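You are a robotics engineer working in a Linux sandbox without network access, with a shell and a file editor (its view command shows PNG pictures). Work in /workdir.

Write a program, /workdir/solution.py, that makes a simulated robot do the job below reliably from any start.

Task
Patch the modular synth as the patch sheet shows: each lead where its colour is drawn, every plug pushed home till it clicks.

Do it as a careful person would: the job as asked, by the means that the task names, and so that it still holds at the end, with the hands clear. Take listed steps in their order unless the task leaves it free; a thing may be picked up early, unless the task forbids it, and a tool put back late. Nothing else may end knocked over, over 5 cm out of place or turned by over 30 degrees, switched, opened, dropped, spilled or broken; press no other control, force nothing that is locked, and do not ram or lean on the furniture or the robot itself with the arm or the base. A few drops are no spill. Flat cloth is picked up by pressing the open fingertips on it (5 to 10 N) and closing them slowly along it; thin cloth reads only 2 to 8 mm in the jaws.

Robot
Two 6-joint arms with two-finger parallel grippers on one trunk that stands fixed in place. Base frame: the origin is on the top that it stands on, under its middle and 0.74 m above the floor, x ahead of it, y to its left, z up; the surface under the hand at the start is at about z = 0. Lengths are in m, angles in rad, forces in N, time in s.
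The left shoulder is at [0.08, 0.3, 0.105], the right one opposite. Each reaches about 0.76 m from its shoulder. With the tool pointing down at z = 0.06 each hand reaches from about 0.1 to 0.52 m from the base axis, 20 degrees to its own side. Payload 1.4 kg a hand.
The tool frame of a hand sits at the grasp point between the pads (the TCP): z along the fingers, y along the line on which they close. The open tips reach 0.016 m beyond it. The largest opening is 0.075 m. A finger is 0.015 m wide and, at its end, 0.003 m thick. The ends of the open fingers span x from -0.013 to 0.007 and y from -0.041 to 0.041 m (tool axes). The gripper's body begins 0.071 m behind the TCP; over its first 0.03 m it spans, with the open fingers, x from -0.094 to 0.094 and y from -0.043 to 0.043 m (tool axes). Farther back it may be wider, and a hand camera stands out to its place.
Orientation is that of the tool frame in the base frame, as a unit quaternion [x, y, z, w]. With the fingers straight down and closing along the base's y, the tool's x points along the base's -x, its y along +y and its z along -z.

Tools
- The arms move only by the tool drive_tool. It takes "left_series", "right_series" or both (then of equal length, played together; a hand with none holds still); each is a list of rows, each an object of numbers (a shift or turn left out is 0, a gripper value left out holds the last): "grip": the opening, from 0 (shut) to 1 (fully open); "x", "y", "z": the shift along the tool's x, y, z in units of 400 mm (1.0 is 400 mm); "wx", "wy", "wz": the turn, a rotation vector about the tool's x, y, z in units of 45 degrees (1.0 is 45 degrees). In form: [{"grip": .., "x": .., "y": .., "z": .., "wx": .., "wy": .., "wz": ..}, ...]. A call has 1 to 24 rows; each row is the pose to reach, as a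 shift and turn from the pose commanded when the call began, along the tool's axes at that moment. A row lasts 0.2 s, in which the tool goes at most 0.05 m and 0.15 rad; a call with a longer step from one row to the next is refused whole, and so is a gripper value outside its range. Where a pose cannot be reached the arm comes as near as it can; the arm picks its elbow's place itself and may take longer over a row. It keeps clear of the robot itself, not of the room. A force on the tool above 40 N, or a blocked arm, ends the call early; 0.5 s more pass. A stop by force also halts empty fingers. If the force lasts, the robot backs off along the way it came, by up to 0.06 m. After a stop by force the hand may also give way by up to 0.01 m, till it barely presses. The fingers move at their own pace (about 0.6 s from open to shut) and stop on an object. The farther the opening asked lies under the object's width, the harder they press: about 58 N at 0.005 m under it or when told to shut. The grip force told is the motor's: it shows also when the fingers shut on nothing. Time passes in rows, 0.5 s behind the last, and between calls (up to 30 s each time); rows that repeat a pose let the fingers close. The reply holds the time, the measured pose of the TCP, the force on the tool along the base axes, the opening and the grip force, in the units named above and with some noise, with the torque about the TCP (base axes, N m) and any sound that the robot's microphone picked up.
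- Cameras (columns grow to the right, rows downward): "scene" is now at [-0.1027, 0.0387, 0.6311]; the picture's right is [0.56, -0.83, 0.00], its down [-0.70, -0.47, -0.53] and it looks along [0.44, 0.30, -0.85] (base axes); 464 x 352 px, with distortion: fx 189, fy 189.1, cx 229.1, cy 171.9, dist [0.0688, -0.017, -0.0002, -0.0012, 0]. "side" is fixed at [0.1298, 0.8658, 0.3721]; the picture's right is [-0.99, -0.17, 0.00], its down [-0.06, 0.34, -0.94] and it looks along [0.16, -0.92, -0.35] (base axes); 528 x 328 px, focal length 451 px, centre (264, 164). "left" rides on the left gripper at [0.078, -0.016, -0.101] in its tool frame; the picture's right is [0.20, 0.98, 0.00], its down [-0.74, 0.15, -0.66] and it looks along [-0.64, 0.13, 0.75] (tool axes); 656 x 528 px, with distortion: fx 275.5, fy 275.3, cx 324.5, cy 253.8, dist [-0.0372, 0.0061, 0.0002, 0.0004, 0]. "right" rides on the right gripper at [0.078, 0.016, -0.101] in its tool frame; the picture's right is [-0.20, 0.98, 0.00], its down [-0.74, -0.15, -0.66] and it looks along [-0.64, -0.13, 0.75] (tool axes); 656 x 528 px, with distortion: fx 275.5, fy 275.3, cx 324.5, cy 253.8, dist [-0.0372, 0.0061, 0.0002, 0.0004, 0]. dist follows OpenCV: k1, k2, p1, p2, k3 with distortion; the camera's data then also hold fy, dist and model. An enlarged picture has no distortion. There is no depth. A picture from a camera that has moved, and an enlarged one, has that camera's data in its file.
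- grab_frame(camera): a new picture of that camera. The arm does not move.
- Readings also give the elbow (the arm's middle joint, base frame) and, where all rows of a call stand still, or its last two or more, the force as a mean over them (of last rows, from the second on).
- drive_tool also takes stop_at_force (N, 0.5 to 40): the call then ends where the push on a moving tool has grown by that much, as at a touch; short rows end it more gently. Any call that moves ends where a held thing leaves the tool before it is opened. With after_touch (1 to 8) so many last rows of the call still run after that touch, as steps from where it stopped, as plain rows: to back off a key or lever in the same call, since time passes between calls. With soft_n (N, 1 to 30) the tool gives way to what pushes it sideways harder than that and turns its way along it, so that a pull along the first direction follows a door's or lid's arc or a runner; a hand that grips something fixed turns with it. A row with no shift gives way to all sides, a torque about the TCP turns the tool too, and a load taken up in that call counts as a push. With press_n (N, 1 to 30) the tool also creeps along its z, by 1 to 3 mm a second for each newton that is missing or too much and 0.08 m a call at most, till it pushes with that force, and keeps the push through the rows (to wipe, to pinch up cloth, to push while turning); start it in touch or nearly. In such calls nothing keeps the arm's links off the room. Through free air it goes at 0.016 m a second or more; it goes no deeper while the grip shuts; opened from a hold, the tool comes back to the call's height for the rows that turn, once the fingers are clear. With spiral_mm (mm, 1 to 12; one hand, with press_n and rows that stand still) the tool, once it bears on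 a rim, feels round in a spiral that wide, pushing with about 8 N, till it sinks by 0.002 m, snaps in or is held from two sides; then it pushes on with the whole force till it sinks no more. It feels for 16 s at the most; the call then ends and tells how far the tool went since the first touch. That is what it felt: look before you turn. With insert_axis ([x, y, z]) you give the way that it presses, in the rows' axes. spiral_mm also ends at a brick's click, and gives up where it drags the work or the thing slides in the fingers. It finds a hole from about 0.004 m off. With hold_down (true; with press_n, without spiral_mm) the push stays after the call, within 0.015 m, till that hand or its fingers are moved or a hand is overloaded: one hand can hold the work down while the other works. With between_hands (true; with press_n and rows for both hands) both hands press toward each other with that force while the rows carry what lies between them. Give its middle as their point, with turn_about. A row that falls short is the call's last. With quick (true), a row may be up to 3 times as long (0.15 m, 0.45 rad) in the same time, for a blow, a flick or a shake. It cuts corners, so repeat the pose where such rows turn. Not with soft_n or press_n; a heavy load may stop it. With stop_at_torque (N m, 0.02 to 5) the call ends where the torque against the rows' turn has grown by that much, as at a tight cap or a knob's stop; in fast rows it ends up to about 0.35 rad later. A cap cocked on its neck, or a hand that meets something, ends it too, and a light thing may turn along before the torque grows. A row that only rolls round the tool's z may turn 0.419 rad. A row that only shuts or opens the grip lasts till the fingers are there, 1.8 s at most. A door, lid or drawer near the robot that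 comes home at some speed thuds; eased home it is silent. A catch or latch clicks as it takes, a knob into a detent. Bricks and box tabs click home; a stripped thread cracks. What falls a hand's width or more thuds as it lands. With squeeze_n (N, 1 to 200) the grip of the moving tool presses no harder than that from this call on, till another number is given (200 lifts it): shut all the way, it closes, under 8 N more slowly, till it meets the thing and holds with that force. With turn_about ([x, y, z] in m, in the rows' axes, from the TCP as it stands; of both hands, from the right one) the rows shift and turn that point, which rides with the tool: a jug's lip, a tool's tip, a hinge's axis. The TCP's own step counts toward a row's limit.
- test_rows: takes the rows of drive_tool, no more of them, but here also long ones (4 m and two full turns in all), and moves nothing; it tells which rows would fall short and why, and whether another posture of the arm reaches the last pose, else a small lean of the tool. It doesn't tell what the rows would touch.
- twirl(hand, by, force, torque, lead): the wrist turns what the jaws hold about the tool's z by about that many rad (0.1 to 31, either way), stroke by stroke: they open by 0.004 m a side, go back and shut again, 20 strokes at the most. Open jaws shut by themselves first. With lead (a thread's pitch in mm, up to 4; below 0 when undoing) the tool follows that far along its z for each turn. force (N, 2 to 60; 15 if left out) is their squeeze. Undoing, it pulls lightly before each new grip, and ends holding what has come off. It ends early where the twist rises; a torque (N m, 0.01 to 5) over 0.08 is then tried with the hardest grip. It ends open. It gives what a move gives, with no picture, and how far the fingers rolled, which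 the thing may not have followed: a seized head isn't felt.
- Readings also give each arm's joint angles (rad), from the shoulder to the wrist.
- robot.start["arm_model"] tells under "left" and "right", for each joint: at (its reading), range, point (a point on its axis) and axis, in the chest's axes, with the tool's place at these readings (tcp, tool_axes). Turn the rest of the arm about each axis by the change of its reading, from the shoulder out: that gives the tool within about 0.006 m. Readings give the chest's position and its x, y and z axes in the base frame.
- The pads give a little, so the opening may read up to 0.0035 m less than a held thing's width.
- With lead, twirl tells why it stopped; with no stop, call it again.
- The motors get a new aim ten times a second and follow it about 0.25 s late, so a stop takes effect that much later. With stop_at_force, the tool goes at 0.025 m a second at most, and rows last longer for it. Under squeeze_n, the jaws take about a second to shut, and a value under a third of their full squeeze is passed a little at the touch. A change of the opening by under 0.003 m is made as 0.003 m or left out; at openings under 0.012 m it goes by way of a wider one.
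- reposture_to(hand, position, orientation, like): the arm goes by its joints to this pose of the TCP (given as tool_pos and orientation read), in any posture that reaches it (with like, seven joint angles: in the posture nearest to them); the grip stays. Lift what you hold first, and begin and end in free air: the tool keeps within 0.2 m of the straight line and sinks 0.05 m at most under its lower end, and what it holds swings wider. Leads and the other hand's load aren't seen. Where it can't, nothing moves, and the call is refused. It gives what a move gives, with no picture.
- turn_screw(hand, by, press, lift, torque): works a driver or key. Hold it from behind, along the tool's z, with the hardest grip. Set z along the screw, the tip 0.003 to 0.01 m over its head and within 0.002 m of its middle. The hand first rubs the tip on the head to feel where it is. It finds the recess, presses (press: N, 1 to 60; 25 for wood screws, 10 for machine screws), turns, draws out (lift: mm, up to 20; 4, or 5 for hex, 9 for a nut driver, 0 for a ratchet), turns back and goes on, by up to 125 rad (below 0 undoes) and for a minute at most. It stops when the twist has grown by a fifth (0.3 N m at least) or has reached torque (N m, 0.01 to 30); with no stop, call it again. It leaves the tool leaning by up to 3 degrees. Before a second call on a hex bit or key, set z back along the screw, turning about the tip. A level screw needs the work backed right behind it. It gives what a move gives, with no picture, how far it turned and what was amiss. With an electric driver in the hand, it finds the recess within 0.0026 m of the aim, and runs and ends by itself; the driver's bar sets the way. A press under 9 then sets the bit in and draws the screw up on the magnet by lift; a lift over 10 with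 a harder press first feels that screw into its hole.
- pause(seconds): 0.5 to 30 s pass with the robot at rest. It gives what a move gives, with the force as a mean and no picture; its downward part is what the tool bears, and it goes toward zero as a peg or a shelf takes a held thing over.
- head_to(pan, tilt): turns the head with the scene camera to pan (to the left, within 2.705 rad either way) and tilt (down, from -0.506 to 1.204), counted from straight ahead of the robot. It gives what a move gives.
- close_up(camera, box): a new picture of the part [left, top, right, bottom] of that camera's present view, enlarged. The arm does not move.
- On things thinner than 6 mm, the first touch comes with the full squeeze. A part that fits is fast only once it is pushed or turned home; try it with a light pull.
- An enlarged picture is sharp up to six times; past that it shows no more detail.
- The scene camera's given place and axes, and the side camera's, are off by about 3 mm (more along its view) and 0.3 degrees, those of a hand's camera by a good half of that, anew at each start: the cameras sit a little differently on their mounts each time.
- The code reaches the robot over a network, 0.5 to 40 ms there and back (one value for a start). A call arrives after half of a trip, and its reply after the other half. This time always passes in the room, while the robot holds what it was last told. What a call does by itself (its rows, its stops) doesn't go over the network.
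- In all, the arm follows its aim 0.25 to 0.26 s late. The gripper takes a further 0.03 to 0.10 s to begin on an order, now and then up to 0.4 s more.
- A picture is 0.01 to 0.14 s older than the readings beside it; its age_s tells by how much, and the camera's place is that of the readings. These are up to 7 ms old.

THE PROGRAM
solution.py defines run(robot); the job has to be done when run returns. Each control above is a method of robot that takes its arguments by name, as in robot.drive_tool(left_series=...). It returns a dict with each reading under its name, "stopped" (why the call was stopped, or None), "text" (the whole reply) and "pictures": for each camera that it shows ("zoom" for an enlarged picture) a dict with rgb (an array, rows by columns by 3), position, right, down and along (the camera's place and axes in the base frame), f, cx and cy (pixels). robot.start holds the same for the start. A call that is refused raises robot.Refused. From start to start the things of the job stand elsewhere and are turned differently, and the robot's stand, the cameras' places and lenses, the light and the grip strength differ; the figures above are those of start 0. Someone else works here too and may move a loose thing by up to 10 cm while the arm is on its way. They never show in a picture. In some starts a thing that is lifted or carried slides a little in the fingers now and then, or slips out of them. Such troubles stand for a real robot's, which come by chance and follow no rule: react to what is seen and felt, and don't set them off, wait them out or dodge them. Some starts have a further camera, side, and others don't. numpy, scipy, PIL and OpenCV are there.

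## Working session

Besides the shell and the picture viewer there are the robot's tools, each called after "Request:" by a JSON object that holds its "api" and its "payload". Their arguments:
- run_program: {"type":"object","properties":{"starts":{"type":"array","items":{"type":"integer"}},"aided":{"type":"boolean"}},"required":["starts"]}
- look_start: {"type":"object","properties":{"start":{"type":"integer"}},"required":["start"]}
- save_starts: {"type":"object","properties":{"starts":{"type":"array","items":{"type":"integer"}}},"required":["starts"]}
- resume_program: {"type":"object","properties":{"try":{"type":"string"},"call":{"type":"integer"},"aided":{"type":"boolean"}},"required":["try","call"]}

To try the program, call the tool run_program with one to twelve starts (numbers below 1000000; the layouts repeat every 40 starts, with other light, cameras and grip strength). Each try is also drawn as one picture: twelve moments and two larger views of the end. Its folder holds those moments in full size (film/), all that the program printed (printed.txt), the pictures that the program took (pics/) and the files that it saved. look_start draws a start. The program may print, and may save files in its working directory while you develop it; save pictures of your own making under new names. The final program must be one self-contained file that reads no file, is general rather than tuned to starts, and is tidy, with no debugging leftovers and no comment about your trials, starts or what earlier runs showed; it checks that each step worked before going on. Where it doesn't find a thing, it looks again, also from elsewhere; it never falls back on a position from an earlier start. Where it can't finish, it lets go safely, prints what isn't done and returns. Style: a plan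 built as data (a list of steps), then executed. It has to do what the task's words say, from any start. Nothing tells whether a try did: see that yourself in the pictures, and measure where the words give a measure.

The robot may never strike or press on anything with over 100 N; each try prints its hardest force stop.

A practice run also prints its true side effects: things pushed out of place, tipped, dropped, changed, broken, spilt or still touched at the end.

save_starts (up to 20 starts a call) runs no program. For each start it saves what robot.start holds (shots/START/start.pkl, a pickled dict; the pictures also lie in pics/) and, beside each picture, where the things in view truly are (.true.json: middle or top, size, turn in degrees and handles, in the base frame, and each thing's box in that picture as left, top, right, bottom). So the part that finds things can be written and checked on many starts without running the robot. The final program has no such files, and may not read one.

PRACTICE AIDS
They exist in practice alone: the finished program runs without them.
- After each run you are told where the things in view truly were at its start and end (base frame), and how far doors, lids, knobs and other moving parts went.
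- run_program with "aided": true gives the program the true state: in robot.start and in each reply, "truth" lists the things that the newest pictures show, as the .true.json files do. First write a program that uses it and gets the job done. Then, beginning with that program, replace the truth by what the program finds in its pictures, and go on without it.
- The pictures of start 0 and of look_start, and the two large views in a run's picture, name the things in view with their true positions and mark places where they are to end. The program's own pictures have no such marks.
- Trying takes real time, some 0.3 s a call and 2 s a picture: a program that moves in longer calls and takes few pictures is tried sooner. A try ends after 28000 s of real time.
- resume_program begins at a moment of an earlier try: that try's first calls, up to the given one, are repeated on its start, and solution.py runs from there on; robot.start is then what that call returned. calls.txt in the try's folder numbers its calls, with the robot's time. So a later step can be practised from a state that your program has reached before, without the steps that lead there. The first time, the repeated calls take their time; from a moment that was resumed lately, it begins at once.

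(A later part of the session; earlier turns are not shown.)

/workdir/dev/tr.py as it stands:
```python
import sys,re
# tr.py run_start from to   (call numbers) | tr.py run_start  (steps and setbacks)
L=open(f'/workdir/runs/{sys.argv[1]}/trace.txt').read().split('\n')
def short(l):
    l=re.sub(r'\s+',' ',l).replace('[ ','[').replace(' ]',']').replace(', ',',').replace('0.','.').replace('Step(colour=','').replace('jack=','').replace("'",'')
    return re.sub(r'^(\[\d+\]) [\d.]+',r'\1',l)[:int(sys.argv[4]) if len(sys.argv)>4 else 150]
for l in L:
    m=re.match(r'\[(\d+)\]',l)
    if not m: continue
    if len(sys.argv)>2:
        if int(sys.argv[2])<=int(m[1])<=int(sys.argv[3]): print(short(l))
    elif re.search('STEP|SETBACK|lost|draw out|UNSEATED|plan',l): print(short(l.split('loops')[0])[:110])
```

```bash
cd /workdir; cat src/e_arm.py
```

```text
# ---------------------------------------------------------------- the arms

JOINTS = [0, 1, 3, 4, 5, 6]
FRICTION_LAG = np.array([8, 13, 18, 22, 14, 13]) * 1e-3
FULL_OPENING = 0.075
GRASP = np.array([0.002, 0, 0.012])
FINGERTIP = 0.0175
SILHOUETTE = np.array([(0, -8, 17), (0, 8, 17), (18, -29, -66), (18, 29, -66), (18, -30, -105), (18, 30, -105)]) * MM
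LEAD_REACH = 0.29
SPARE = 0.07
OVERHEAD = 0.17
STRIDE, TENSION, LANDING = 0.045, 6.0, 16.0
SAG = np.array([0.008, 0, 0.027])
BOWS = sorted((np.array([a, b, c]) for a in (0, -0.15, -0.35, 0.15) for b in (0, -0.15, -0.35, 0.2)
               for c in (0, -0.3, 0.3)), key=norm)


class Setback(Exception):
    """A step didn't work; the text tells what was seen or felt."""


class Snag(Setback):
    """Something, most likely a taut lead, holds a moving hand back."""


def as_rows(origin, poses):
    steps = [inv(origin) @ M for M in poses]
    rows = [np.r_[M[:3, 3] / 0.4, rotvec(M[:3, :3]) / (np.pi / 4)] for M in steps]
    return [dict(zip(("x", "y", "z", "wx", "wy", "wz"), row.tolist())) for row in rows]


class Arm:
    """One arm with its camera. Its joints trail their aim by a lag that is learned and allowed for."""

    def __init__(self, job, name):
        self.job, self.name = job, name
        self.side = 1 if name == "left" else -1
        start = job.reply
        model, chest = start["arm_model"][name], np.array(start["chest position"])
        self.zero = np.array(model["at"])[JOINTS]
        self.limits = np.array(model["range"])[JOINTS].T
        self.pivots = np.array(model["point"])[JOINTS] + chest
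        self.axes = np.array([unit(model["axis"][j]) for j in JOINTS])
        self.home = pose(Rotation.from_matrix(np.array(model["tool_axes"]).T).as_matrix(), model["tcp"] + chest)
        self.mount = np.array([0.0777, -0.016 * self.side, -0.1006])
        self.first_view = Picture(start["pictures"][name])
        self.first_pose = self.pose()
        self.camera_error = self.first_view.position - apply(self.first_pose, self.mount)
        self.sideways_error = 0.0
        self.cast = self.first_view.table_colour()
        self.lag = np.c_[np.zeros(6), FRICTION_LAG]
        self.doubt = np.tile(np.diag([0.015, 0.005]) ** 2, (6, 1, 1))
        self.aim = self.joints()

    def pose(self):
        reply = self.job.reply
        return pose(Rotation.from_quat(reply[self.name + "_orientation"]).as_matrix(), reply[self.name + "_tool_pos"])

    def opening(self):
        return self.job.reply[self.name + "_gripper_width"]

    def force(self):
        return np.array(self.job.reply[self.name + "_ft_force"])

    def load(self):
        return norm(self.force())

    def joints(self):
        return self.solve(self.pose(), np.array(self.job.reply[self.name + "_joint angles"])[JOINTS])[0]

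    def forward(self, q, with_axes=False):
        M, pivots, axes_ = np.eye(4), [], []
        for pivot, axis, angle in zip(self.pivots, self.axes, q - self.zero):
            pivots.append(apply(M, pivot))
            axes_.append(M[:3, :3] @ axis)
            M = M @ pose(rot(axis * angle), pivot, pivot)
        return (M @ self.home, np.array(pivots), np.array(axes_)) if with_axes else M @ self.home

    def solve(self, M, q):
        """Joint angles near q for the pose M, and how far they keep from their limits (below 0: out of reach)."""
        for _ in range(30):
            now, pivots, axes_ = self.forward(q, True)
            error = np.r_[M[:3, 3] - now[:3, 3], 0.2 * rotvec(M[:3, :3] @ now[:3, :3].T)]
            if norm(error) < 2e-5:
                break
            J = np.r_[np.cross(axes_, now[:3, 3] - pivots).T, 0.2 * axes_.T]
            dq = J.T @ np.linalg.solve(J @ J.T + 1e-5 * np.eye(6), error)
            q = q + dq * min(1, 0.4 / abs(dq).max())
        q = np.r_[q[:5], (q[5] + np.pi) % (2 * np.pi) - np.pi]
        return q, min((q - self.limits[0]).min(), (self.limits[1] - q).min()) if norm(error) < 1e-3 else -1.0

    def reach(self, M):
        return max((self.solve(M, self.zero + change) for change in (0, np.array([0, -0.5, 0.7, -1.5, 0, 0]))),
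                   key=lambda solution: solution[1])

    def nearest(self, M, q):
        """Joint angles well within their limits that keep the grasp point at its place in M and give up some turn."""
        def error(angles):
            now = self.forward(angles)
            shift, turn = apply(M, GRASP) - apply(now, GRASP), rotvec(M[:3, :3] @ now[:3, :3].T)
            return np.r_[shift / MM, 30 * turn, 6 * (angles - q)]

        low, high = self.limits + [[SPARE], [-SPARE]]
        fit = least_squares(error, np.clip(q, low + 1e-4, high - 1e-4), bounds=(low, high), max_nfev=30)
        if norm(fit.fun[:6]) > 12:
            raise Setback(f"a pose is out of the {self.name} arm's reach")
        return fit.x

    def may_take(self, q):
        """Whether the robot's own check, which knows its body, lets the arm go to these joint angles."""
        path = np.linspace(self.joints(), q, 9)[1:]
        rows = as_rows(self.forward(self.aim), [self.forward(q) for q in path])
        with suppress(self.job.robot.Refused):
            return f"{len(rows)} (row" not in self.job.robot.test_rows(**{self.name + "_series": rows})["text"]
        return False

    def drive(self, rows, **options):
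        """After a stop, the robot takes the measured poses of both arms as their aims."""
        reply = self.job.call("drive_tool", **{self.name + "_series": rows}, **options)
        self.job.heard += "".join(line for line in reply["text"].splitlines() if line.startswith("heard"))
        if reply["stopped"]:
            for arm in (self.job.left, self.job.right):
                arm.aim = arm.joints()
                arm.doubt[:, 0, 0] += 0.005 ** 2
        return reply

    def push(self, by, force):
        """Go this way, given in the tool's axes, or only till the force is reached. Tells whether it was."""
        n = round(norm(by) / 0.006)
        self.aim = self.solve(self.forward(self.aim) @ pose(np.eye(3), by), self.aim)[0]
        rows = [dict(zip("xyz", (by / 0.4 * (i + 1) / n).tolist())) for i in range(n)]
        return bool(self.drive(rows, stop_at_force=force)["stopped"])

    def stride(self, path, **stop):
        """Go through these joint angles; tells how far each joint's aim then leads it, from -1 to 1."""
        q, aims = self.joints(), [self.aim]
        lead = np.clip((self.aim - q - self.lag[:, 0]) / self.lag[:, 1], -1, 1)
        for next_q in path:
            lead, q = np.clip(lead + 10 * (next_q - q) / self.lag[:, 1], -1, 1), next_q
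            aim = q + self.lag[:, 0] + lead * self.lag[:, 1]
            distance, angle = apart(self.forward(aims[-1]), self.forward(aim))
            aims += list(np.linspace(aims[-1], aim, int(max(distance / 0.04, angle / 0.12)) + 2)[1:])
        aims += aims[-1:]
        for i in range(1, len(aims), 24):
            poses = [self.forward(aim) for aim in [self.aim, *aims[i:i + 24]]]
            self.aim = aims[:i + 24][-1]
            reply = self.drive(as_rows(poses[0], poses[1:]), **stop)
            arrived = apart(self.pose(), poses[-1])[0] < 0.02
            if reply["stopped"] and stop:
                self.job.note("touched", self.name, reply["stopped"][:90])  #D
                return 0 * lead
            if reply["stopped"]:
                # An arm may be called blocked although it has arrived and nothing presses on it.
                if "blocked" not in reply["stopped"] or not arrived or self.load() > TENSION:
                    raise Setback(f"the {self.name} arm was stopped: {reply['stopped']}")
                self.job.note("called blocked", self.name, self.force())  #D
                lead = 0 * lead
            elif "out of reach" in reply["text"] and not arrived:
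                self.aim = self.joints() + self.lag[:, 0] + lead * self.lag[:, 1]
                return 0 * lead
        return lead

    def follow(self, path, span=STRIDE):
        """Go through these joint angles `span` at a time, and step back where something holds the hand."""
        path = [self.joints(), *path]
        marks = np.array([apply(self.forward(q), [GRASP, self.mount]) for q in path])
        begun = 0
        for i in range(1, len(path)):
            if i + 1 < len(path) and norm(marks[i + 1] - marks[begun], axis=1).max() < span:
                continue
            before = self.load()
            lead = self.stride(path[begun + 1:i + 1])
            deflection = apply(self.pose(), GRASP) - marks[i, 0]
            if self.load() > max(TENSION, before - 1) and deflection @ unit(self.force()) > 0.007:
                self.job.trace(self, path[i])  #D
                self.job.snap()  #D
                self.stride(path[max(begun - 1, 0):i][::-1])
                raise Snag(f"something holds the {self.name} hand back")
            begun = i
        self.job.trace(self, path[-1])  #D
        self.learn_lag(lead, norm(path[-1] - path[0]))

    def learn_lag(self, lead, travelled):
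        """A Kalman step on each joint's offset and friction lag, from where the joint came to rest."""
        self.doubt += np.diag([0.006, 0.003]) ** 2 * min(travelled + 0.1, 1)
        for j, seen in enumerate(self.aim - self.joints()):
            if abs(lead[j]) == 1:
                h = np.array([1, lead[j]])
                gain = self.doubt[j] @ h / (h @ self.doubt[j] @ h + 0.004 ** 2)
                self.lag[j] += gain * (seen - h @ self.lag[j])
                self.doubt[j] -= np.outer(gain, h @ self.doubt[j])
        self.lag[:, 1] = np.clip(self.lag[:, 1], 0.5 * FRICTION_LAG, 2 * FRICTION_LAG)

    def line(self, target, step, start=None):
        """Joint angles along the straight line to this pose, from where the arm is or from other joint angles."""
        path = [self.joints() if start is None else start]
        origin = self.forward(path[0])
        distance, angle = apart(origin, target)
        n = int(max(distance / step, angle / 0.09)) + 1
        for i in range(n):
            M = between(origin, target, (i + 1) / n)
            q, margin = self.solve(M, path[-1])
            path.append(q if margin > SPARE else self.nearest(M, path[-1]))
        return path[1:]

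    def move(self, target, step=0.015):
        self.follow(self.line(target, step))

    def shift(self, by):
        self.move(shifted(self.pose(), by))

    def touch(self, target, step, **stop):
        """Go toward a pose that may lie a little inside something."""
        path = self.line(target, step)
        self.stride(path, **stop)
        self.job.trace(self, path[-1])  #D

    def land(self, target, step=0.005):
        """Like touch, but stop before leaning on what is there."""
        self.touch(target, step, stop_at_force=LANDING)

    def heave(self, lifted, moved, lowered):
        """Bring a heavy thing through these poses in one go, aiming higher by as much as the arm gives way."""
        now = self.joints()
        marks = [now] + [self.solve(M, now)[0] for M in (shifted(lifted, SAG), shifted(moved, SAG), lowered)]
        legs = [np.linspace(a, b, int(abs(b - a).max() / 0.04) + 2)[1:] for a, b in zip(marks, marks[1:])]
        self.stride(legs[0])
        self.job.note("heave", self.pose()[:3, 3], self.force(), self.opening())  #D
        self.stride(np.vstack(legs[1:]))
        self.job.note("heave", self.pose()[:3, 3], self.force(), self.opening())  #D

    def travel(self, target, anchor=None, span=STRIDE):
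        """Go to this pose by the joints, bowing the way as far as it takes to keep clear and a lead slack."""
        first, (last, margin) = self.joints(), self.reach(target)
        if margin < 0:
            raise Setback(f"a pose is out of the {self.name} arm's reach")
        distance, angle = apart(self.pose(), target)
        n = int(max(distance / 0.03, angle / 0.1, abs(last - first).max() / 0.11)) + 2
        t = np.linspace(0, 1, n + 1)[:, None]
        routes = []
        for bow in BOWS:
            path = first + (last - first) * t + np.sin(np.pi * t) * np.r_[0, bow, 0, 0]
            path[1:] = np.clip(path[1:], self.limits[0] + SPARE, self.limits[1] - SPARE)
            poses = [self.forward(q) for q in path]
            room = np.array([min(self.job.clearance(self, M, self.opening()),
                                 1 if anchor is None else LEAD_REACH + 0.03 - norm(M[:3, 3] - anchor)) for M in poses])
            wanted = np.minimum(0.03, np.minimum(room[0] + 0.04 * t[:, 0], room[-1] + 0.04 * (1 - t[:, 0])) - 0.002)
            routes.append(((room - wanted).min(), path))
            if routes[-1][0] >= 0:
                break
        self.job.note("route", self.name, len(routes), round(max(r[0] for r in routes), 3))  #D
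        self.follow(max(routes, key=lambda route: route[0])[1][1:], span)

    def overhead(self, q):
        """Joint angles from q straight up over the hanging cables, as far as the arm gets."""
        M = self.forward(q)
        for rise in np.array([1, 0.6, 0.3]) * max(0, OVERHEAD - M[2, 3]):
            with suppress(Setback):
                return self.line(shifted(M, UP * rise), 0.02, q)
        return [q]

    def come_down(self, target, anchor=None, span=STRIDE):
        """Go to this pose from above, so that no cable is swept along."""
        q, margin = self.reach(target)
        if margin < 0:
            raise Setback(f"a pose is out of the {self.name} arm's reach")
        *path, top = [q, *self.overhead(q)]
        self.travel(self.forward(top), anchor, span)
        self.follow(path[::-1])

    def go_up(self):
        self.follow(self.overhead(self.joints()))

    def grip(self, opening):
        """Open or shut the fingers; tells where they came to rest."""
        self.drive([{"grip": opening / FULL_OPENING}] * 2)
        self.doubt[:, 0, 0] += 0.005 ** 2
        self.job.note("grip", self.name, opening, self.opening())  #D
        return self.opening()

    def view(self):
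        data = self.job.robot.grab_frame(camera=self.name)["pictures"][self.name]
        picture = Picture(data, self.cast, self.camera_error + self.pose()[:3, 1] * self.sideways_error)
        picture.leave_out(apply(self.pose(), SILHOUETTE))
        return picture

    def close_view(self, point, radius):
        point = apply(self.first_pose @ inv(self.pose()), point)
        data = self.job.close_up(self.name, self.first_view, point, radius)
        return Picture(data, self.cast, self.camera_error + self.pose()[:3, 1] * self.sideways_error)

    def hull(self, opening):
        """Balls (x, y, z, radius) in the tool frame that cover the fingers, and balls for the rest of the hand."""
        half = opening / MM / 2
        fingers = [(x, side * (half + y), z, r) for side in (-1, 1) for x, y, z, r in (
            (0, 1, 12, 5), (-22, 3, -4, 7), (-41, 6, -21, 9), (-60, 9, -38, 10), (0, 4, -14, 8), (2, 14, -44, 14))]
        body = [(x, y, z, 16) for x, z in ((-74, -60), (-78, -86), (-38, -60), (10, -62)) for y in (-32, 0, 32)]
        body += [(0, 0, z, 40) for z in (-110, -150, -190)]
        body += [(85, -16 * self.side, -105, 18), (55, -11 * self.side, -85, 10)]
        return np.array(fingers) * MM, np.array(body) * MM
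```

```bash
cd /workdir/dev; python3 tr.py 062_start82 540 700 200
```

```text
[541] left [.213 .162 .172] err [2.6,-2.2,2.2] F [-1.0,-.1,-1.5] w .0101
[544] left [.216 .161 .091] err [5.8,-3.1,.9] F [-.8,.4,2.0] w .0101
[545] left [.211 .162 .031] err [.6,-2.6,1.0] F [-.5,.4,1.5] w .0101
[546] grip left .026 .0262
[548] left [.214 .185 .09] err [-1.5,-2.0,2.5] F [-.1,-1.1,-1.6] w .0262
[551] left [.214 .185 .172] err [-.0,-.6,1.7] F [-1.0,.0,-2.1] w .0262
[551] route left 1 .073
[560] left [.297 .449 .2] err [-2.6,-.7,.5] F [-.8,-1.0,-.9] w .0262
[560] STEP green,output in,loops=(red,))
[561] synth .57 [.435 .198 .074]
[561] <099> panel at [.436 .198 .075] -.2
[565] <100> plugs green [.72] [(([.212,.117]),(-162.0),([.21,8. ,. ,.]))]
[566] grip left .022 .022
[566] route left 1 .059
[567] left [.225 .12 .171] err [-3.0,-3.2,1.3] F [-1.5,1.0,-1.5] w .022
[570] left [.23 .121 .077] err [.9,-1.4,-.3] F [-.1,.0,1.7] w .022
[571] <101> watch left .73 .83 [1.3 1.5 .1] [-1. 2. 7.] in tool [1.5 11.8 72.3]
[572] left [.231 .136 .034] err [1.4,.8,-.7] F [-.6,-.5,1.3] w .022
[573] <102> watch left .79 .88 [1.5 -3.4 -1.8] [. -. -.] in tool [13.3 -3.6 33.5]
[574] left [.232 .129 .02] err [.3,-2.5,7.0] F [1.7,1.3,6.4] w .022
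[575] grip left 0 .0109
[577] left [.228 .128 .079] err [-2.1,-1.5,-.1] F [1.1,-1.8,-.2] w .0105
[580] left [.232 .128 .168] err [4.8,-.9,-1.9] F [1.8,-.3,.3] w .0105
[580] route left 1 .096
[583] left [.288 .094 .191] err [-3.5,4.5,-7.3] F [2.5,-.2,.3] w .0105
[584] grip right .018 .0178
[584] route right 1 .065
[585] right [.256 .01 .186] err [.0,1.9,-6.3] F [.3,-.3,2.3] w .0178
[586] <103> watch right .67 .85 [5.8 1.8 -2.7] [-. . -.] in tool [-7.9 -.8 73.]
[587] right [.277 .037 .193] err [1.5,.8,3.1] F [-1.0,-1.7,.9] w .0178
[588] <104> watch right .69 .84 [1.3 . 1.9] [-. . -.] in tool [1.1 -1.3 39.7]
[589] right [.286 .054 .191] err [.3,-.3,-1.5] F [-1.9,-1.8,-.8] w .0178
[590] <105> watch right .7 .83 [-.554 -.124 -.131] [-. . -.] in tool [-.4 1.7 2.3]
[591] grip right 0 .0018
[592] grip left .03 .0294
[594] left [.265 .114 .25] err [.7,-1.8,5.9] F [-.5,-1.6,-.8] w .0294
[597] right [.309 .04 .209] err [4.0,-1.4,-.4] F [-1.9,-.2,-.6] w .0018
[597] route left 1 .084
[599] left [.339 .101 .236] err [2.8,1.7,-1.9] F [-.4,-.1,1.5] w .0294
[600] <106> watch left .63 .58 [-5.8 4.8 -9.] [4. 1. -3.] in tool [52.7 1.5 51.4]
[601] left [.316 .08 .213] err [-1.6,.6,-2.4] F [.5,-.2,-1.5] w .0294
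[602] <107> watch left .63 .5 [-1.5 2.3 -3.1] [4. 1. -4.] in tool [14.9 1.2 36.1]
[603] left [.307 .07 .208] err [.2,.3,2.6] F [-2.3,.2,-1.6] w .0294
[604] <108> watch left .64 .51 [-3. 2.3 -1.6] [2. 1. -3.] in tool [5.1 2.1 25.8]
[605] left [.307 .072 .206] err [1.6,.3,1.8] F [-2.1,.2,-1.4] w .0294
[606] <109> watch left .66 .53 [-.543 1.217 .033] [. . -.] in tool [3. .3 26.8]
[607] left [.304 .073 .205] err [-.8,-.2,.5] F [-2.2,.1,-1.5] w .0294
[608] <110> watch left .65 .36 [-4.3 7.5 -.3] [-2. 1. -5.] in tool [3.7 . 19.9]
[609] grip left 0 .0101
[610] <111> snap
[611] grip right .018 .0178
[612] right [.315 .009 .205] err [.3,-.7,-3.1] F [1.3,.6,-.2] w .0178
[612] route right 1 .063
[616] right [.297 -.242 .205] err [-2.9,-2.3,5.0] F [-.6,.9,-1.8] w .0178
[616] roll -50
[616] route left 1 .037
[621] left [.341 .089 .109] err [-3.2,.4,-1.3] F [-.3,1.9,-.3] w .0101
[622] panel .49 .13 [.446 .213 .065] [-.689 -.033 .724]
[622] <112> in hand .39 [3.7 . 19.9] [.048 -. .999] tip [11.4 -5.8 73.8]
[624] left [.381 .099 .076] err [.6,-1.5,.2] F [-1.3,-1.0,1.1] w .0101
[625] panel .45 .18 [.444 .208 .066] [-.684 -.025 .729]
[625] <113> in hand .28 [3.7 . 19.9] [.048 -. .999] tip [-2.9 .5 19.1]
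[626] left [.39 .096 .068] err [.8,-.6,.2] F [-2.1,1.5,.0] w .0101
[627] panel .42 .25 [.447 .21 .064] [-.678 -.046 .734]
[627] <114> in hand .3 [3.7 . 19.9] [.048 -. .999] tip [2.1 -.4 12.1]
[628] left [.392 .1 .064] err [-.2,1.9,-.7] F [-2.8,1.2,.9] w .0101
[629] panel .44 .22 [.447 .211 .065] [-.678 -.048 .733]
[629] <115> in hand .28 [3.7 . 19.9] [.048 -. .999] tip [-1.4 -1. 7.8]
[630] left [.394 .099 .06] err [-8.9,-.1,6.4] F [-11.3,2.7,1.3] w .0101
[631] panel .42 .27 [.447 .21 .064] [-.677 -.046 .734]
[631] <116> in hand .39 [3.7 . 19.9] [.048 -. .999] tip [-1.5 -2.6 3.6]
[632] left [.385 .1 .065] err [-1.2,1.8,-4.3] F [1.5,-.3,.7] w .0101
[633] left [.393 .099 .068] err [.4,.2,2.5] F [-.9,-.8,1.0] w .0101
[634] panel .44 .23 [.446 .211 .064] [-.679 -.045 .733]
[634] <117> in hand .3 [3.7 . 19.9] [.048 -. .999] tip [-.4 2.5 9.6]
[635] left [.397 .098 .063] err [-6.3,-1.2,9.0] F [-1.8,1.1,11.6] w .0101
[636] panel .44 .22 [.446 .21 .064] [-.676 -.045 .735]
[636] <118> in hand .37 [3.7 . 19.9] [.048 -. .999] tip [.1 1.7 3.7]
[637] left [.384 .1 .062] err [-4.1,2.2,-9.9] F [.3,.1,.0] w .0101
[638] left [.394 .096 .066] err [.8,-2.9,1.2] F [-1.8,1.0,-.7] w .0101
[639] panel .44 .22 [.446 .21 .064] [-.678 -.045 .734]
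[639] <119> in hand .26 [3.7 . 19.9] [.048 -. .999] tip [2.3 1. 7.9]
[640] left [.397 .095 .063] err [-5.8,-3.0,8.5] F [-11.1,2.1,11.7] w .0101
[641] panel .44 .24 [.446 .21 .064] [-.678 -.048 .734]
[641] <120> in hand .35 [3.7 . 19.9] [.048 -. .999] tip [3.1 2. 3.8]
[642] left [.387 .099 .064] err [-2.1,3.9,-7.9] F [.3,.0,1.0] w .0101
[643] left [.396 .097 .068] err [3.0,-.5,2.6] F [.1,-.2,.8] w .0101
[644] panel .43 .24 [.446 .21 .064] [-.678 -.045 .734]
[644] <121> in hand .3 [3.7 . 19.9] [.048 -. .999] tip [1.2 4.5 8.1]
[645] left [.391 .098 .065] err [-1.9,-.5,-.4] F [-.3,-.8,.6] w .0101
[646] panel .42 .25 [.446 .209 .064] [-.677 -.042 .735]
[646] <122> in hand .28 [3.7 . 19.9] [.048 -. .999] tip [-.6 -.9 7.9]
[647] left [.393 .098 .059] err [-8.5,-.5,4.7] F [-11.2,1.9,12.1] w .0101
[648] panel .41 .24 [.447 .21 .064] [-.677 -.046 .735]
[648] <123> in hand .35 [3.7 . 19.9] [.048 -. .999] tip [.4 -4.3 3.4]
[649] left [.382 .1 .06] err [-2.6,3.2,-7.8] F [.4,1.0,-.7] w .0101
[650] left [.392 .096 .066] err [1.1,-1.6,.7] F [-1.2,.9,.0] w .0101
[651] panel .44 .22 [.446 .21 .064] [-.679 -.043 .733]
[651] <124> in hand .3 [3.7 . 19.9] [.048 -. .999] tip [2. .1 8.6]
[652] left [.398 .095 .064] err [-4.7,-3.1,9.1] F [-1.1,2.7,9.3] w .0101
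[653] panel .44 .22 [.447 .21 .064] [-.677 -.045 .735]
[653] <125> in hand .37 [3.7 . 19.9] [.048 -. .999] tip [3.3 3.4 3.5]
[654] left [.389 .096 .067] err [-.9,1.7,-5.7] F [.9,.5,-.8] w .0101
[655] left [.393 .098 .065] err [.1,.9,-.2] F [-1.1,-.3,.9] w .0101
[656] panel .44 .25 [.446 .211 .064] [-.679 -.047 .733]
[656] <126> in hand .28 [3.7 . 19.9] [.048 -. .999] tip [.1 .3 8.4]
[657] left [.395 .098 .061] err [-7.8,-.6,7.3] F [-1.2,1.7,12.0] w .0101
[658] panel .43 .26 [.447 .21 .064] [-.678 -.048 .733]
[658] <127> in hand .35 [3.7 . 19.9] [.048 -. .999] tip [-.2 -.8 4.1]
[659] left [.386 .101 .063] err [-1.0,3.1,-6.8] F [1.6,.5,.3] w .0101
[660] left [.392 .098 .065] err [-.8,-.3,.5] F [-.9,.3,-.1] w .0101
[661] panel .43 .26 [.447 .211 .065] [-.679 -.046 .733]
[661] <128> in hand .46 [3.7 . 19.9] [.048 -. .999] tip [.1 -.9 8.5]
[662] left [.395 .098 .061] err [-8.0,-1.5,6.4] F [-14.4,3.5,1.3] w .0101
[663] panel .42 .26 [.447 .21 .064] [-.676 -.044 .736]
[663] <129> in hand .39 [3.7 . 19.9] [.048 -. .999] tip [.2 -1.4 3.2]
[664] left [.387 .1 .062] err [-.1,2.5,-7.5] F [.8,.0,.4] w .0101
[665] left [.393 .098 .064] err [.4,.2,-1.0] F [.4,-2.0,.5] w .0101
[666] panel .44 .25 [.447 .21 .064] [-.679 -.045 .733]
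[666] <130> in hand .46 [3.7 . 19.9] [.048 -. .999] tip [-.3 -.2 7.1]
[667] left [.396 .099 .061] err [-7.0,.0,7.2] F [-1.7,1.6,11.3] w .0101
[668] panel .44 .27 [.447 .21 .064] [-.677 -.046 .735]
[668] <131> in hand .46 [3.7 . 19.9] [.048 -. .999] tip [-.7 . 3.3]
[669] left [.387 .103 .063] err [-.9,4.4,-7.2] F [.0,.6,-.7] w .0101
[670] left [.394 .099 .064] err [1.1,.5,-1.1] F [-2.5,1.8,.6] w .0101
[671] panel .44 .28 [.446 .21 .064] [-.679 -.046 .733]
[671] <132> in hand .41 [3.7 . 19.9] [.048 -. .999] tip [-1.1 -.1 6.3]
[672] left [.397 .097 .062] err [-5.7,-1.0,8.1] F [-1.6,2.2,8.8] w .0101
[673] panel .44 .22 [.447 .21 .064] [-.677 -.046 .735]
[673] <133> in hand .37 [3.7 . 19.9] [.048 -. .999] tip [.6 1.9 3.2]
[674] left [.388 .1 .064] err [-1.0,3.0,-7.0] F [.5,.0,.0] w .0101
[675] left [.394 .096 .068] err [1.2,-1.9,3.1] F [-1.7,1.3,-.4] w .0101
[676] panel .44 .23 [.447 .21 .065] [-.678 -.044 .734]
[676] <134> in hand .41 [3.7 . 19.9] [.048 -. .999] tip [2.1 3.4 9.3]
[677] left [.394 .097 .067] err [1.1,-.8,1.4] F [.2,-.1,1.0] w .0101
[678] panel .44 .21 [.446 .211 .064] [-.677 -.047 .735]
[678] <135> in hand .43 [3.7 . 19.9] [.048 -. .999] tip [1.9 2.9 8.5]
[679] left [.39 .1 .064] err [-1.7,1.3,-.5] F [-.3,-.3,.4] w .0101
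[680] panel .43 .31 [.447 .21 .065] [-.68 -.046 .732]
[680] <136> in hand .43 [3.7 . 19.9] [.048 -. .999] tip [-2.2 -2. 8.6]
[681] left [.392 .101 .057] err [-1.8,2.3,3.3] F [-11.7,2.9,11.4] w .0101
[682] panel .4 .25 [.447 .21 .064] [-.678 -.047 .733]
[682] <137> in hand .41 [3.7 . 19.9] [.048 -. .999] tip [-3. -6.7 3.6]
[683] left [.382 .104 .059] err [-1.1,3.2,-6.7] F [1.1,-.8,.6] w .0101
[684] left [.39 .099 .064] err [-1.9,1.0,-1.2] F [-1.6,1.5,.4] w .0101
[685] panel .44 .28 [.446 .21 .064] [-.677 -.045 .734]
[685] <138> in hand .39 [3.7 . 19.9] [.048 -. .999] tip [-1. -2.9 8.3]
[686] left [.392 .098 .064] err [-1.2,.3,-1.8] F [-1.6,2.1,-.2] w .0101
[687] panel .42 .27 [.446 .211 .065] [-.679 -.047 .733]
[687] <139> in hand .39 [3.7 . 19.9] [.048 -. .999] tip [.1 -2.1 7.8]
[688] left [.394 .099 .059] err [-9.5,-.6,4.8] F [-13.4,3.2,12.4] w .0101
[689] panel .41 .28 [.447 .21 .064] [-.677 -.046 .734]
[689] <140> in hand .35 [3.7 . 19.9] [.048 -. .999] tip [-.6 -4.4 3.3]
[690] left [.385 .1 .064] err [-.7,2.5,-4.1] F [1.5,.7,-.8] w .0101
[691] left [.393 .099 .067] err [.6,.8,1.8] F [-1.0,.7,.8] w .0101
[692] panel .45 .19 [.447 .21 .064] [-.68 -.045 .732]
[692] <141> in hand .35 [3.7 . 19.9] [.048 -. .999] tip [-1.2 1.5 9.]
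[693] left [.396 .099 .061] err [-6.9,.3,6.9] F [-11.1,1.7,12.0] w .0101
[694] panel .43 .22 [.447 .21 .064] [-.677 -.048 .734]
[694] <142> in hand .35 [3.7 . 19.9] [.048 -. .999] tip [-1.5 .3 3.1]
[695] left [.388 .102 .063] err [-.3,3.2,-6.6] F [1.4,-.1,-.5] w .0101
[695] SETBACK green output in the plug didnt click
[696] <143> snap
[697] left [.37 .1 .082] err [2.7,.9,-3.3] F [.1,.5,.2] w .0101
[697] lay down [.21 .16 .006] [-.287 -.497 -.819] [-.267 -.462 -.846]
[697] route left 1 .002
```

```bash
cd /workdir/dev; cat mix.py; python3 mix.py 062:82:107,062:82:109,062:82:110,062:82:112,062:82:114,062:82:116 3 560 450
```

```text
import sys,glob
from mont import *
# mix.py run:start:id,... cols w h
items=[a.split(':') for a in sys.argv[1].split(',')]
fs=[f'/workdir/runs/{r}_start{s}/dbg/{int(i):03d}.jpg' for r,s,i in items]
cols,w,h=map(int,sys.argv[2:5])
save('/workdir/dev/v/a.png',mont([cv2.imread(f)[:,:,::-1] for f in fs],cols,(w,h),[f'{s}:{i}' for r,s,i in items]))
```

```bash
cd /workdir; cat src/c_plug.py; cat src/a_base.py | sed -n 60,172p
```

```text
# ---------------------------------------------------------------- plugs
# Plug frame: origin at the shoulder, where the pin leaves the body; z toward the pin's tip.

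def rings(*sections):
    """Points on circles about the z axis, each given as (z, radius) in mm."""
    a = np.arange(48) * np.pi / 24
    return np.vstack([np.c_[r * np.cos(a), r * np.sin(a), np.full(48, z)] for z, r in sections]) * MM


BODY = rings((0, 5.1), (-0.8, 5.8), (-25.2, 5.8), (-26, 5.1))
TAPER = rings((-26, 4.1), (-36, 2.6))
ENDS = np.array([rings((-30, 1.5), (-37, 1)), rings((7, 1), (12, 1))])
PLUG_RADIUS = 5.9 * MM
PLUG_TIP, PLUG_MIDDLE, PLUG_TAIL = UP * 14 * MM, UP * -13 * MM, UP * -36 * MM


def plug_at(shoulder, direction):
    return pose(axes(direction, np.eye(3)[np.argmin(np.abs(direction))]), shoulder)


def outline(picture, M):
    """Points of the plug that lie on its outline in the picture, with the outline's outward normals."""
    hulls = []
    for part in (BODY, TAPER):
        uv = picture.project(apply(M, part)).astype(np.float32)
        corners = cv2.convexHull(uv, returnPoints=False)[:, 0]
        hulls.append((part[corners], uv[corners]))
    spacing = max(cv2.arcLength(hulls[0][1], True) / 140, 0.1)
    points, normals = [], []
    for (part, uv), (_, other) in zip(hulls, hulls[::-1]):
        sides = np.roll(uv, -1, 0) - uv
        lengths = norm(sides, axis=1) + 1e-9
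        starts = np.r_[0, np.cumsum(lengths)]
        s = np.arange(0, starts[-1] - 1e-3, spacing)
        j = np.searchsorted(starts, s, side="right") - 1
        x = part[j] + (np.roll(part, -1, 0) - part)[j] * ((s - starts[j]) / lengths[j])[:, None]
        free = [cv2.pointPolygonTest(other, (u, v), True) < -spacing for u, v in picture.project(apply(M, x))]
        keep = np.array(free, bool) & (x[:, 2] > PLUG_TAIL[2] + MM)
        points.append(x[keep])
        normals.append((sides[j, ::-1] * [1, -1] / lengths[j, None])[keep])
    return np.vstack(points), np.vstack(normals)


def fit_plug(picture, colour, M, turn, depth, length=0.04):
    """The plug's pose refined on the outline of its front `length`, and the share of it that agrees.

    `turn` (rad) and `depth` (m) tell how far the pose may be off in direction and in distance from the camera.
    """
    tint, rgb = picture.tint(colour), cv2.GaussianBlur(picture.rgb, (0, 0), 0.7)
    first, ray = M, unit(M[:3, 3] - picture.position)
    for span in (4, 3, 2, 1.2, 0.8, 0.6):
        points, normals = outline(picture, M)
        front = points[:, 2] > -length
        points, normals = points[front], normals[front]
        if len(points) < 10:
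            return first, 0.0
        scale = picture.scale(M[:3, 3])
        half = max(span * scale, 2.5)
        t, dt = np.linspace(-half, half, 41, retstep=True)
        uv = picture.project(apply(M, points))
        lines = uv[:, None] + normals[:, None] * t[:, None]
        profile = sample(tint, lines, np.nan)
        k = max(1, round(max(1.5, 0.3 * scale) / dt))
        padded = np.pad(np.nan_to_num(profile), ((0, 0), (k, k)), mode="edge")
        drop = padded[:, :-2 * k] - padded[:, 2 * k:]
        i = (ndi.gaussian_filter1d(drop, k / 2, axis=1) * np.exp(-0.5 * (t / half) ** 2)).argmax(1)
        seen = ~np.isnan(profile).any(1) & (drop[np.arange(len(i)), i] > 0.22) & (i > 0) & (i < 40)
        edge = (np.gradient(sample(rgb, lines), axis=1) ** 2).sum(2) ** 2
        edge *= abs(t - t[i][:, None]) <= max(2, 0.25 * scale)
        hit = uv + normals * (edge @ t / (edge.sum(1) + 1e-9))[:, None]

        def residuals(M):
            return np.r_[((picture.project(apply(M, points)) - hit) * normals).sum(1) / scale,
                         0.5 * np.cross(M[:3, 2], first[:3, 2]) / turn, 0.5 * (M[:3, 3] - first[:3, 3]) @ ray / depth]

        def weights(e):
            return np.r_[seen / (1 + (e[:-4] / (0.3 * span)) ** 2) ** 2, np.ones(4)]

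        M = solve_pose(M, residuals, weights, [3e3] * 3 + [3] * 2)
    return M, np.mean(seen & (abs(residuals(M)[:-4]) < 0.35))


def spot_plug(picture, colour, guess, reach, length=0.04):
    """The guess, shifted across the view onto the most plug-like patch of colour within about `reach`."""
    front = np.maximum(BODY, [-1, -1, -length])
    middle, n = apply(guess, front.mean(0)), 45
    scale = picture.scale(middle)
    k = min(1.0, 1.5 / scale)
    tint = cv2.resize(np.clip(picture.tint(colour) / 0.6, 0, 1), None, fx=k, fy=k, interpolation=cv2.INTER_AREA)
    centre = picture.project(middle) * k
    body = filled((2 * n + 1, 2 * n + 1), picture.project(apply(guess, front)) * k - centre + n)
    rim = cv2.dilate(body, np.ones((7, 7))) - body
    match = cv2.matchTemplate(np.pad(tint, n), body / (body.sum() + 1) - 0.6 * rim / (rim.sum() + 1), cv2.TM_CCORR)
    v, u = np.indices(match.shape)
    match -= 0.15 * ((u - centre[0]) ** 2 + (v - centre[1]) ** 2) / (reach / MM * scale * k) ** 2
    best = np.unravel_index(match.argmax(), match.shape)[::-1]
    return shifted(guess, picture.point_at(np.array(best) / k, picture.depth(middle)) - middle), match.max()


def fit_lying(picture, colour, guess, reach, depth):
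    """Like fit_plug, for a plug on the table, which may lie the other way round or stand tilted on its pin."""
    middle, ahead = apply(guess, PLUG_MIDDLE), guess[:3, 2]
    guesses = [(guess, 0.0)]
    for sense, tilt in product((1, -1), np.radians([0, 25, 45, 65])):
        direction = sense * unit(ahead * [1, 1, 0]) * np.cos(tilt) - UP * np.sin(tilt)
        place = middle + UP * 0.02 * (ahead[2] - direction[2])
        guesses.append((pose(axes(direction, UP), place, PLUG_MIDDLE), 0.1 if sense > 0 else 0.2))
    fits = []
    for M, handicap in guesses:
        spotted, match = spot_plug(picture, colour, M, reach)
        plug, share = fit_plug(picture, colour, spotted, 0.12, depth)
        beyond = 1 - filled(picture.grey.shape, picture.project(apply(plug, BODY)))
        taper, pin = sample(picture.tint(colour) * beyond, picture.project(apply(plug, ENDS))).mean(1)
        fits.append((share + 0.3 * (taper - pin) - handicap, plug, match, share))
        if fits[-1][0] > 0.85:
            break
    return max(fits, key=lambda fit: fit[0])[1:]


def fit_front(picture, colour, guess, axis, pivots, depth):
    """Like fit_plug, where only the front stands out of fingers in which it may have pivoted about this axis."""
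    fits = []
    for degrees in pivots:
        turned = pose(rot(axis * np.radians(degrees)) @ guess[:3, :3], guess[:3, 3])
        plug, share = fit_plug(picture, colour, spot_plug(picture, colour, turned, 0.008, 0.007)[0], 0.01, depth, 0.012)
        fits.append((plug, share - 0.002 * abs(degrees)))
    return max(fits, key=lambda fit: fit[1])



def apply(M, points):
    return np.asarray(points, float) @ M[:3, :3].T + M[:3, 3]


def nudged(M, x):
    return M @ pose(rot(x[3:]), x[:3])


def between(A, B, t):
    return pose(A[:3, :3] @ rot(rotvec(A[:3, :3].T @ B[:3, :3]) * t), A[:3, 3] * (1 - t) + B[:3, 3] * t)


def apart(A, B):
    return norm(A[:3, 3] - B[:3, 3]), norm(rotvec(A[:3, :3].T @ B[:3, :3]))


def solve_pose(M, residuals, weights, damping):
    """A few reweighted Gauss-Newton steps on the first len(damping) freedoms of the pose M."""
    n = len(damping)
    for _ in range(5):
        e = residuals(M)
        J = np.stack([(residuals(nudged(M, d)) - e) / 1e-5 for d in np.eye(6)[:n] * 1e-5], 1)
        w = weights(e)
        x = np.linalg.solve(J.T @ (J * w[:, None]) + np.diag(damping), -J.T @ (w * e))
        M = nudged(M, np.r_[x, np.zeros(6 - n)])
    return M


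# ---------------------------------------------------------------- pictures

COLOURS = ("red", "green", "blue", "yellow")


def sample(image, uv, outside=0.0):
    uv = np.asarray(uv, np.float32)
    return cv2.remap(image, uv[..., 0], uv[..., 1], cv2.INTER_LINEAR, borderValue=outside)


def filled(shape, *outlines):
    """A mask of the convex hulls of these sets of pixel positions."""
    mask = np.zeros(shape, np.uint8)
    for uv in outlines:
        cv2.fillConvexPoly(mask, cv2.convexHull((uv * 16).astype(np.int32)), 1, 8, 4)
    return mask.astype(np.float32)


class Picture:
    def __init__(self, data, cast=1.0, error=0.0):
        self.rgb = data["rgb"].astype(np.float32)
        self.cast = cast
        self.position = np.array(data["position"], float) - error
        self.R = Rotation.from_matrix(np.c_[data["right"], data["down"], data["along"]]).as_matrix()
        self.f = np.array([data["f"], data.get("fy", data["f"])], float)
        self.centre = np.array([data["cx"], data["cy"]], float)
        self.dist = np.array(data.get("dist", np.zeros(5)), float)
        self.size = np.array(self.rgb.shape[1::-1])
        self.grey = self.rgb.mean(2)
        self.tints = {}

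    def leave_out(self, points):
        """Mark the part of the picture that the thing with these corners hides."""
        self.grey[filled(self.grey.shape, self.project(points)) > 0] = np.nan

    def depth(self, points):
        return (points - self.position) @ self.R[:, 2]

    def scale(self, point):
        """Pixels per millimetre at this point."""
        return self.f[0] * MM / max(self.depth(point), 0.02)

    def project(self, points):
        d = (np.asarray(points, float) - self.position) @ self.R
        x = np.clip(d[..., :2] / np.maximum(d[..., 2:], 1e-3), -2, 2)
        k1, k2, p1, p2 = self.dist[:4]
        a, b = x[..., :1], x[..., 1:]
        r2 = a * a + b * b
        x = x * (1 + k1 * r2 + k2 * r2 ** 2) + np.concatenate(
            [2 * p1 * a * b + p2 * (r2 + 2 * a * a), p1 * (r2 + 2 * b * b) + 2 * p2 * a * b], -1)
        return x * self.f + self.centre

    def point_at(self, uv, depth):
        x = cv2.undistortPoints(((uv - self.centre) / self.f).reshape(1, 1, 2), np.eye(3), self.dist)
        return self.position + self.R @ np.r_[x.ravel(), 1] * depth

    def table_colour(self):
        """The commonest colour of the table top, which serves as this camera's neutral."""
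        table = np.dstack(np.meshgrid(np.linspace(0.15, 0.37, 60), np.linspace(-0.42, 0.42, 200), 0))
        pixels = sample(self.rgb, self.project(table)).reshape(-1, 3) + 4
        ratio = np.log(pixels / pixels[:, 1:2])[(pixels[:, 1] > 50) & (pixels.max(1) < 250)]
        cast = np.array([0.03, 0.0, -0.35])
        for radius in (0.3, 0.15, 0.1):
            near = norm(ratio - cast, axis=1) < radius
            if near.sum() > 30:
                cast = np.median(ratio[near], 0)
        return np.exp(cast).astype(np.float32)

    def tint(self, colour):
        """How much each pixel has this colour: about 1 on a lead, 0 on anything neutral."""
        if colour not in self.tints:
            r, g, b = cv2.split(cv2.GaussianBlur((self.rgb + 4) / self.cast, (0, 0), 0.7))
            if colour == "red":
                excess = (r - np.maximum(g, b)) / 0.68
            elif colour == "green":
                excess = (g - np.maximum(r, b)) / 0.52
            elif colour == "blue":
                excess = (b - np.maximum(r, 0.9 * g)) / 0.6
            else:
                excess = (g - b - 2 * np.maximum(0, 0.7 * r - g) - 2 * np.maximum(0, g - r)) / 0.5
            self.tints[colour] = np.clip(excess / (np.maximum(np.maximum(r, g), b) + 12), 0, 1)
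        return self.tints[colour]
```

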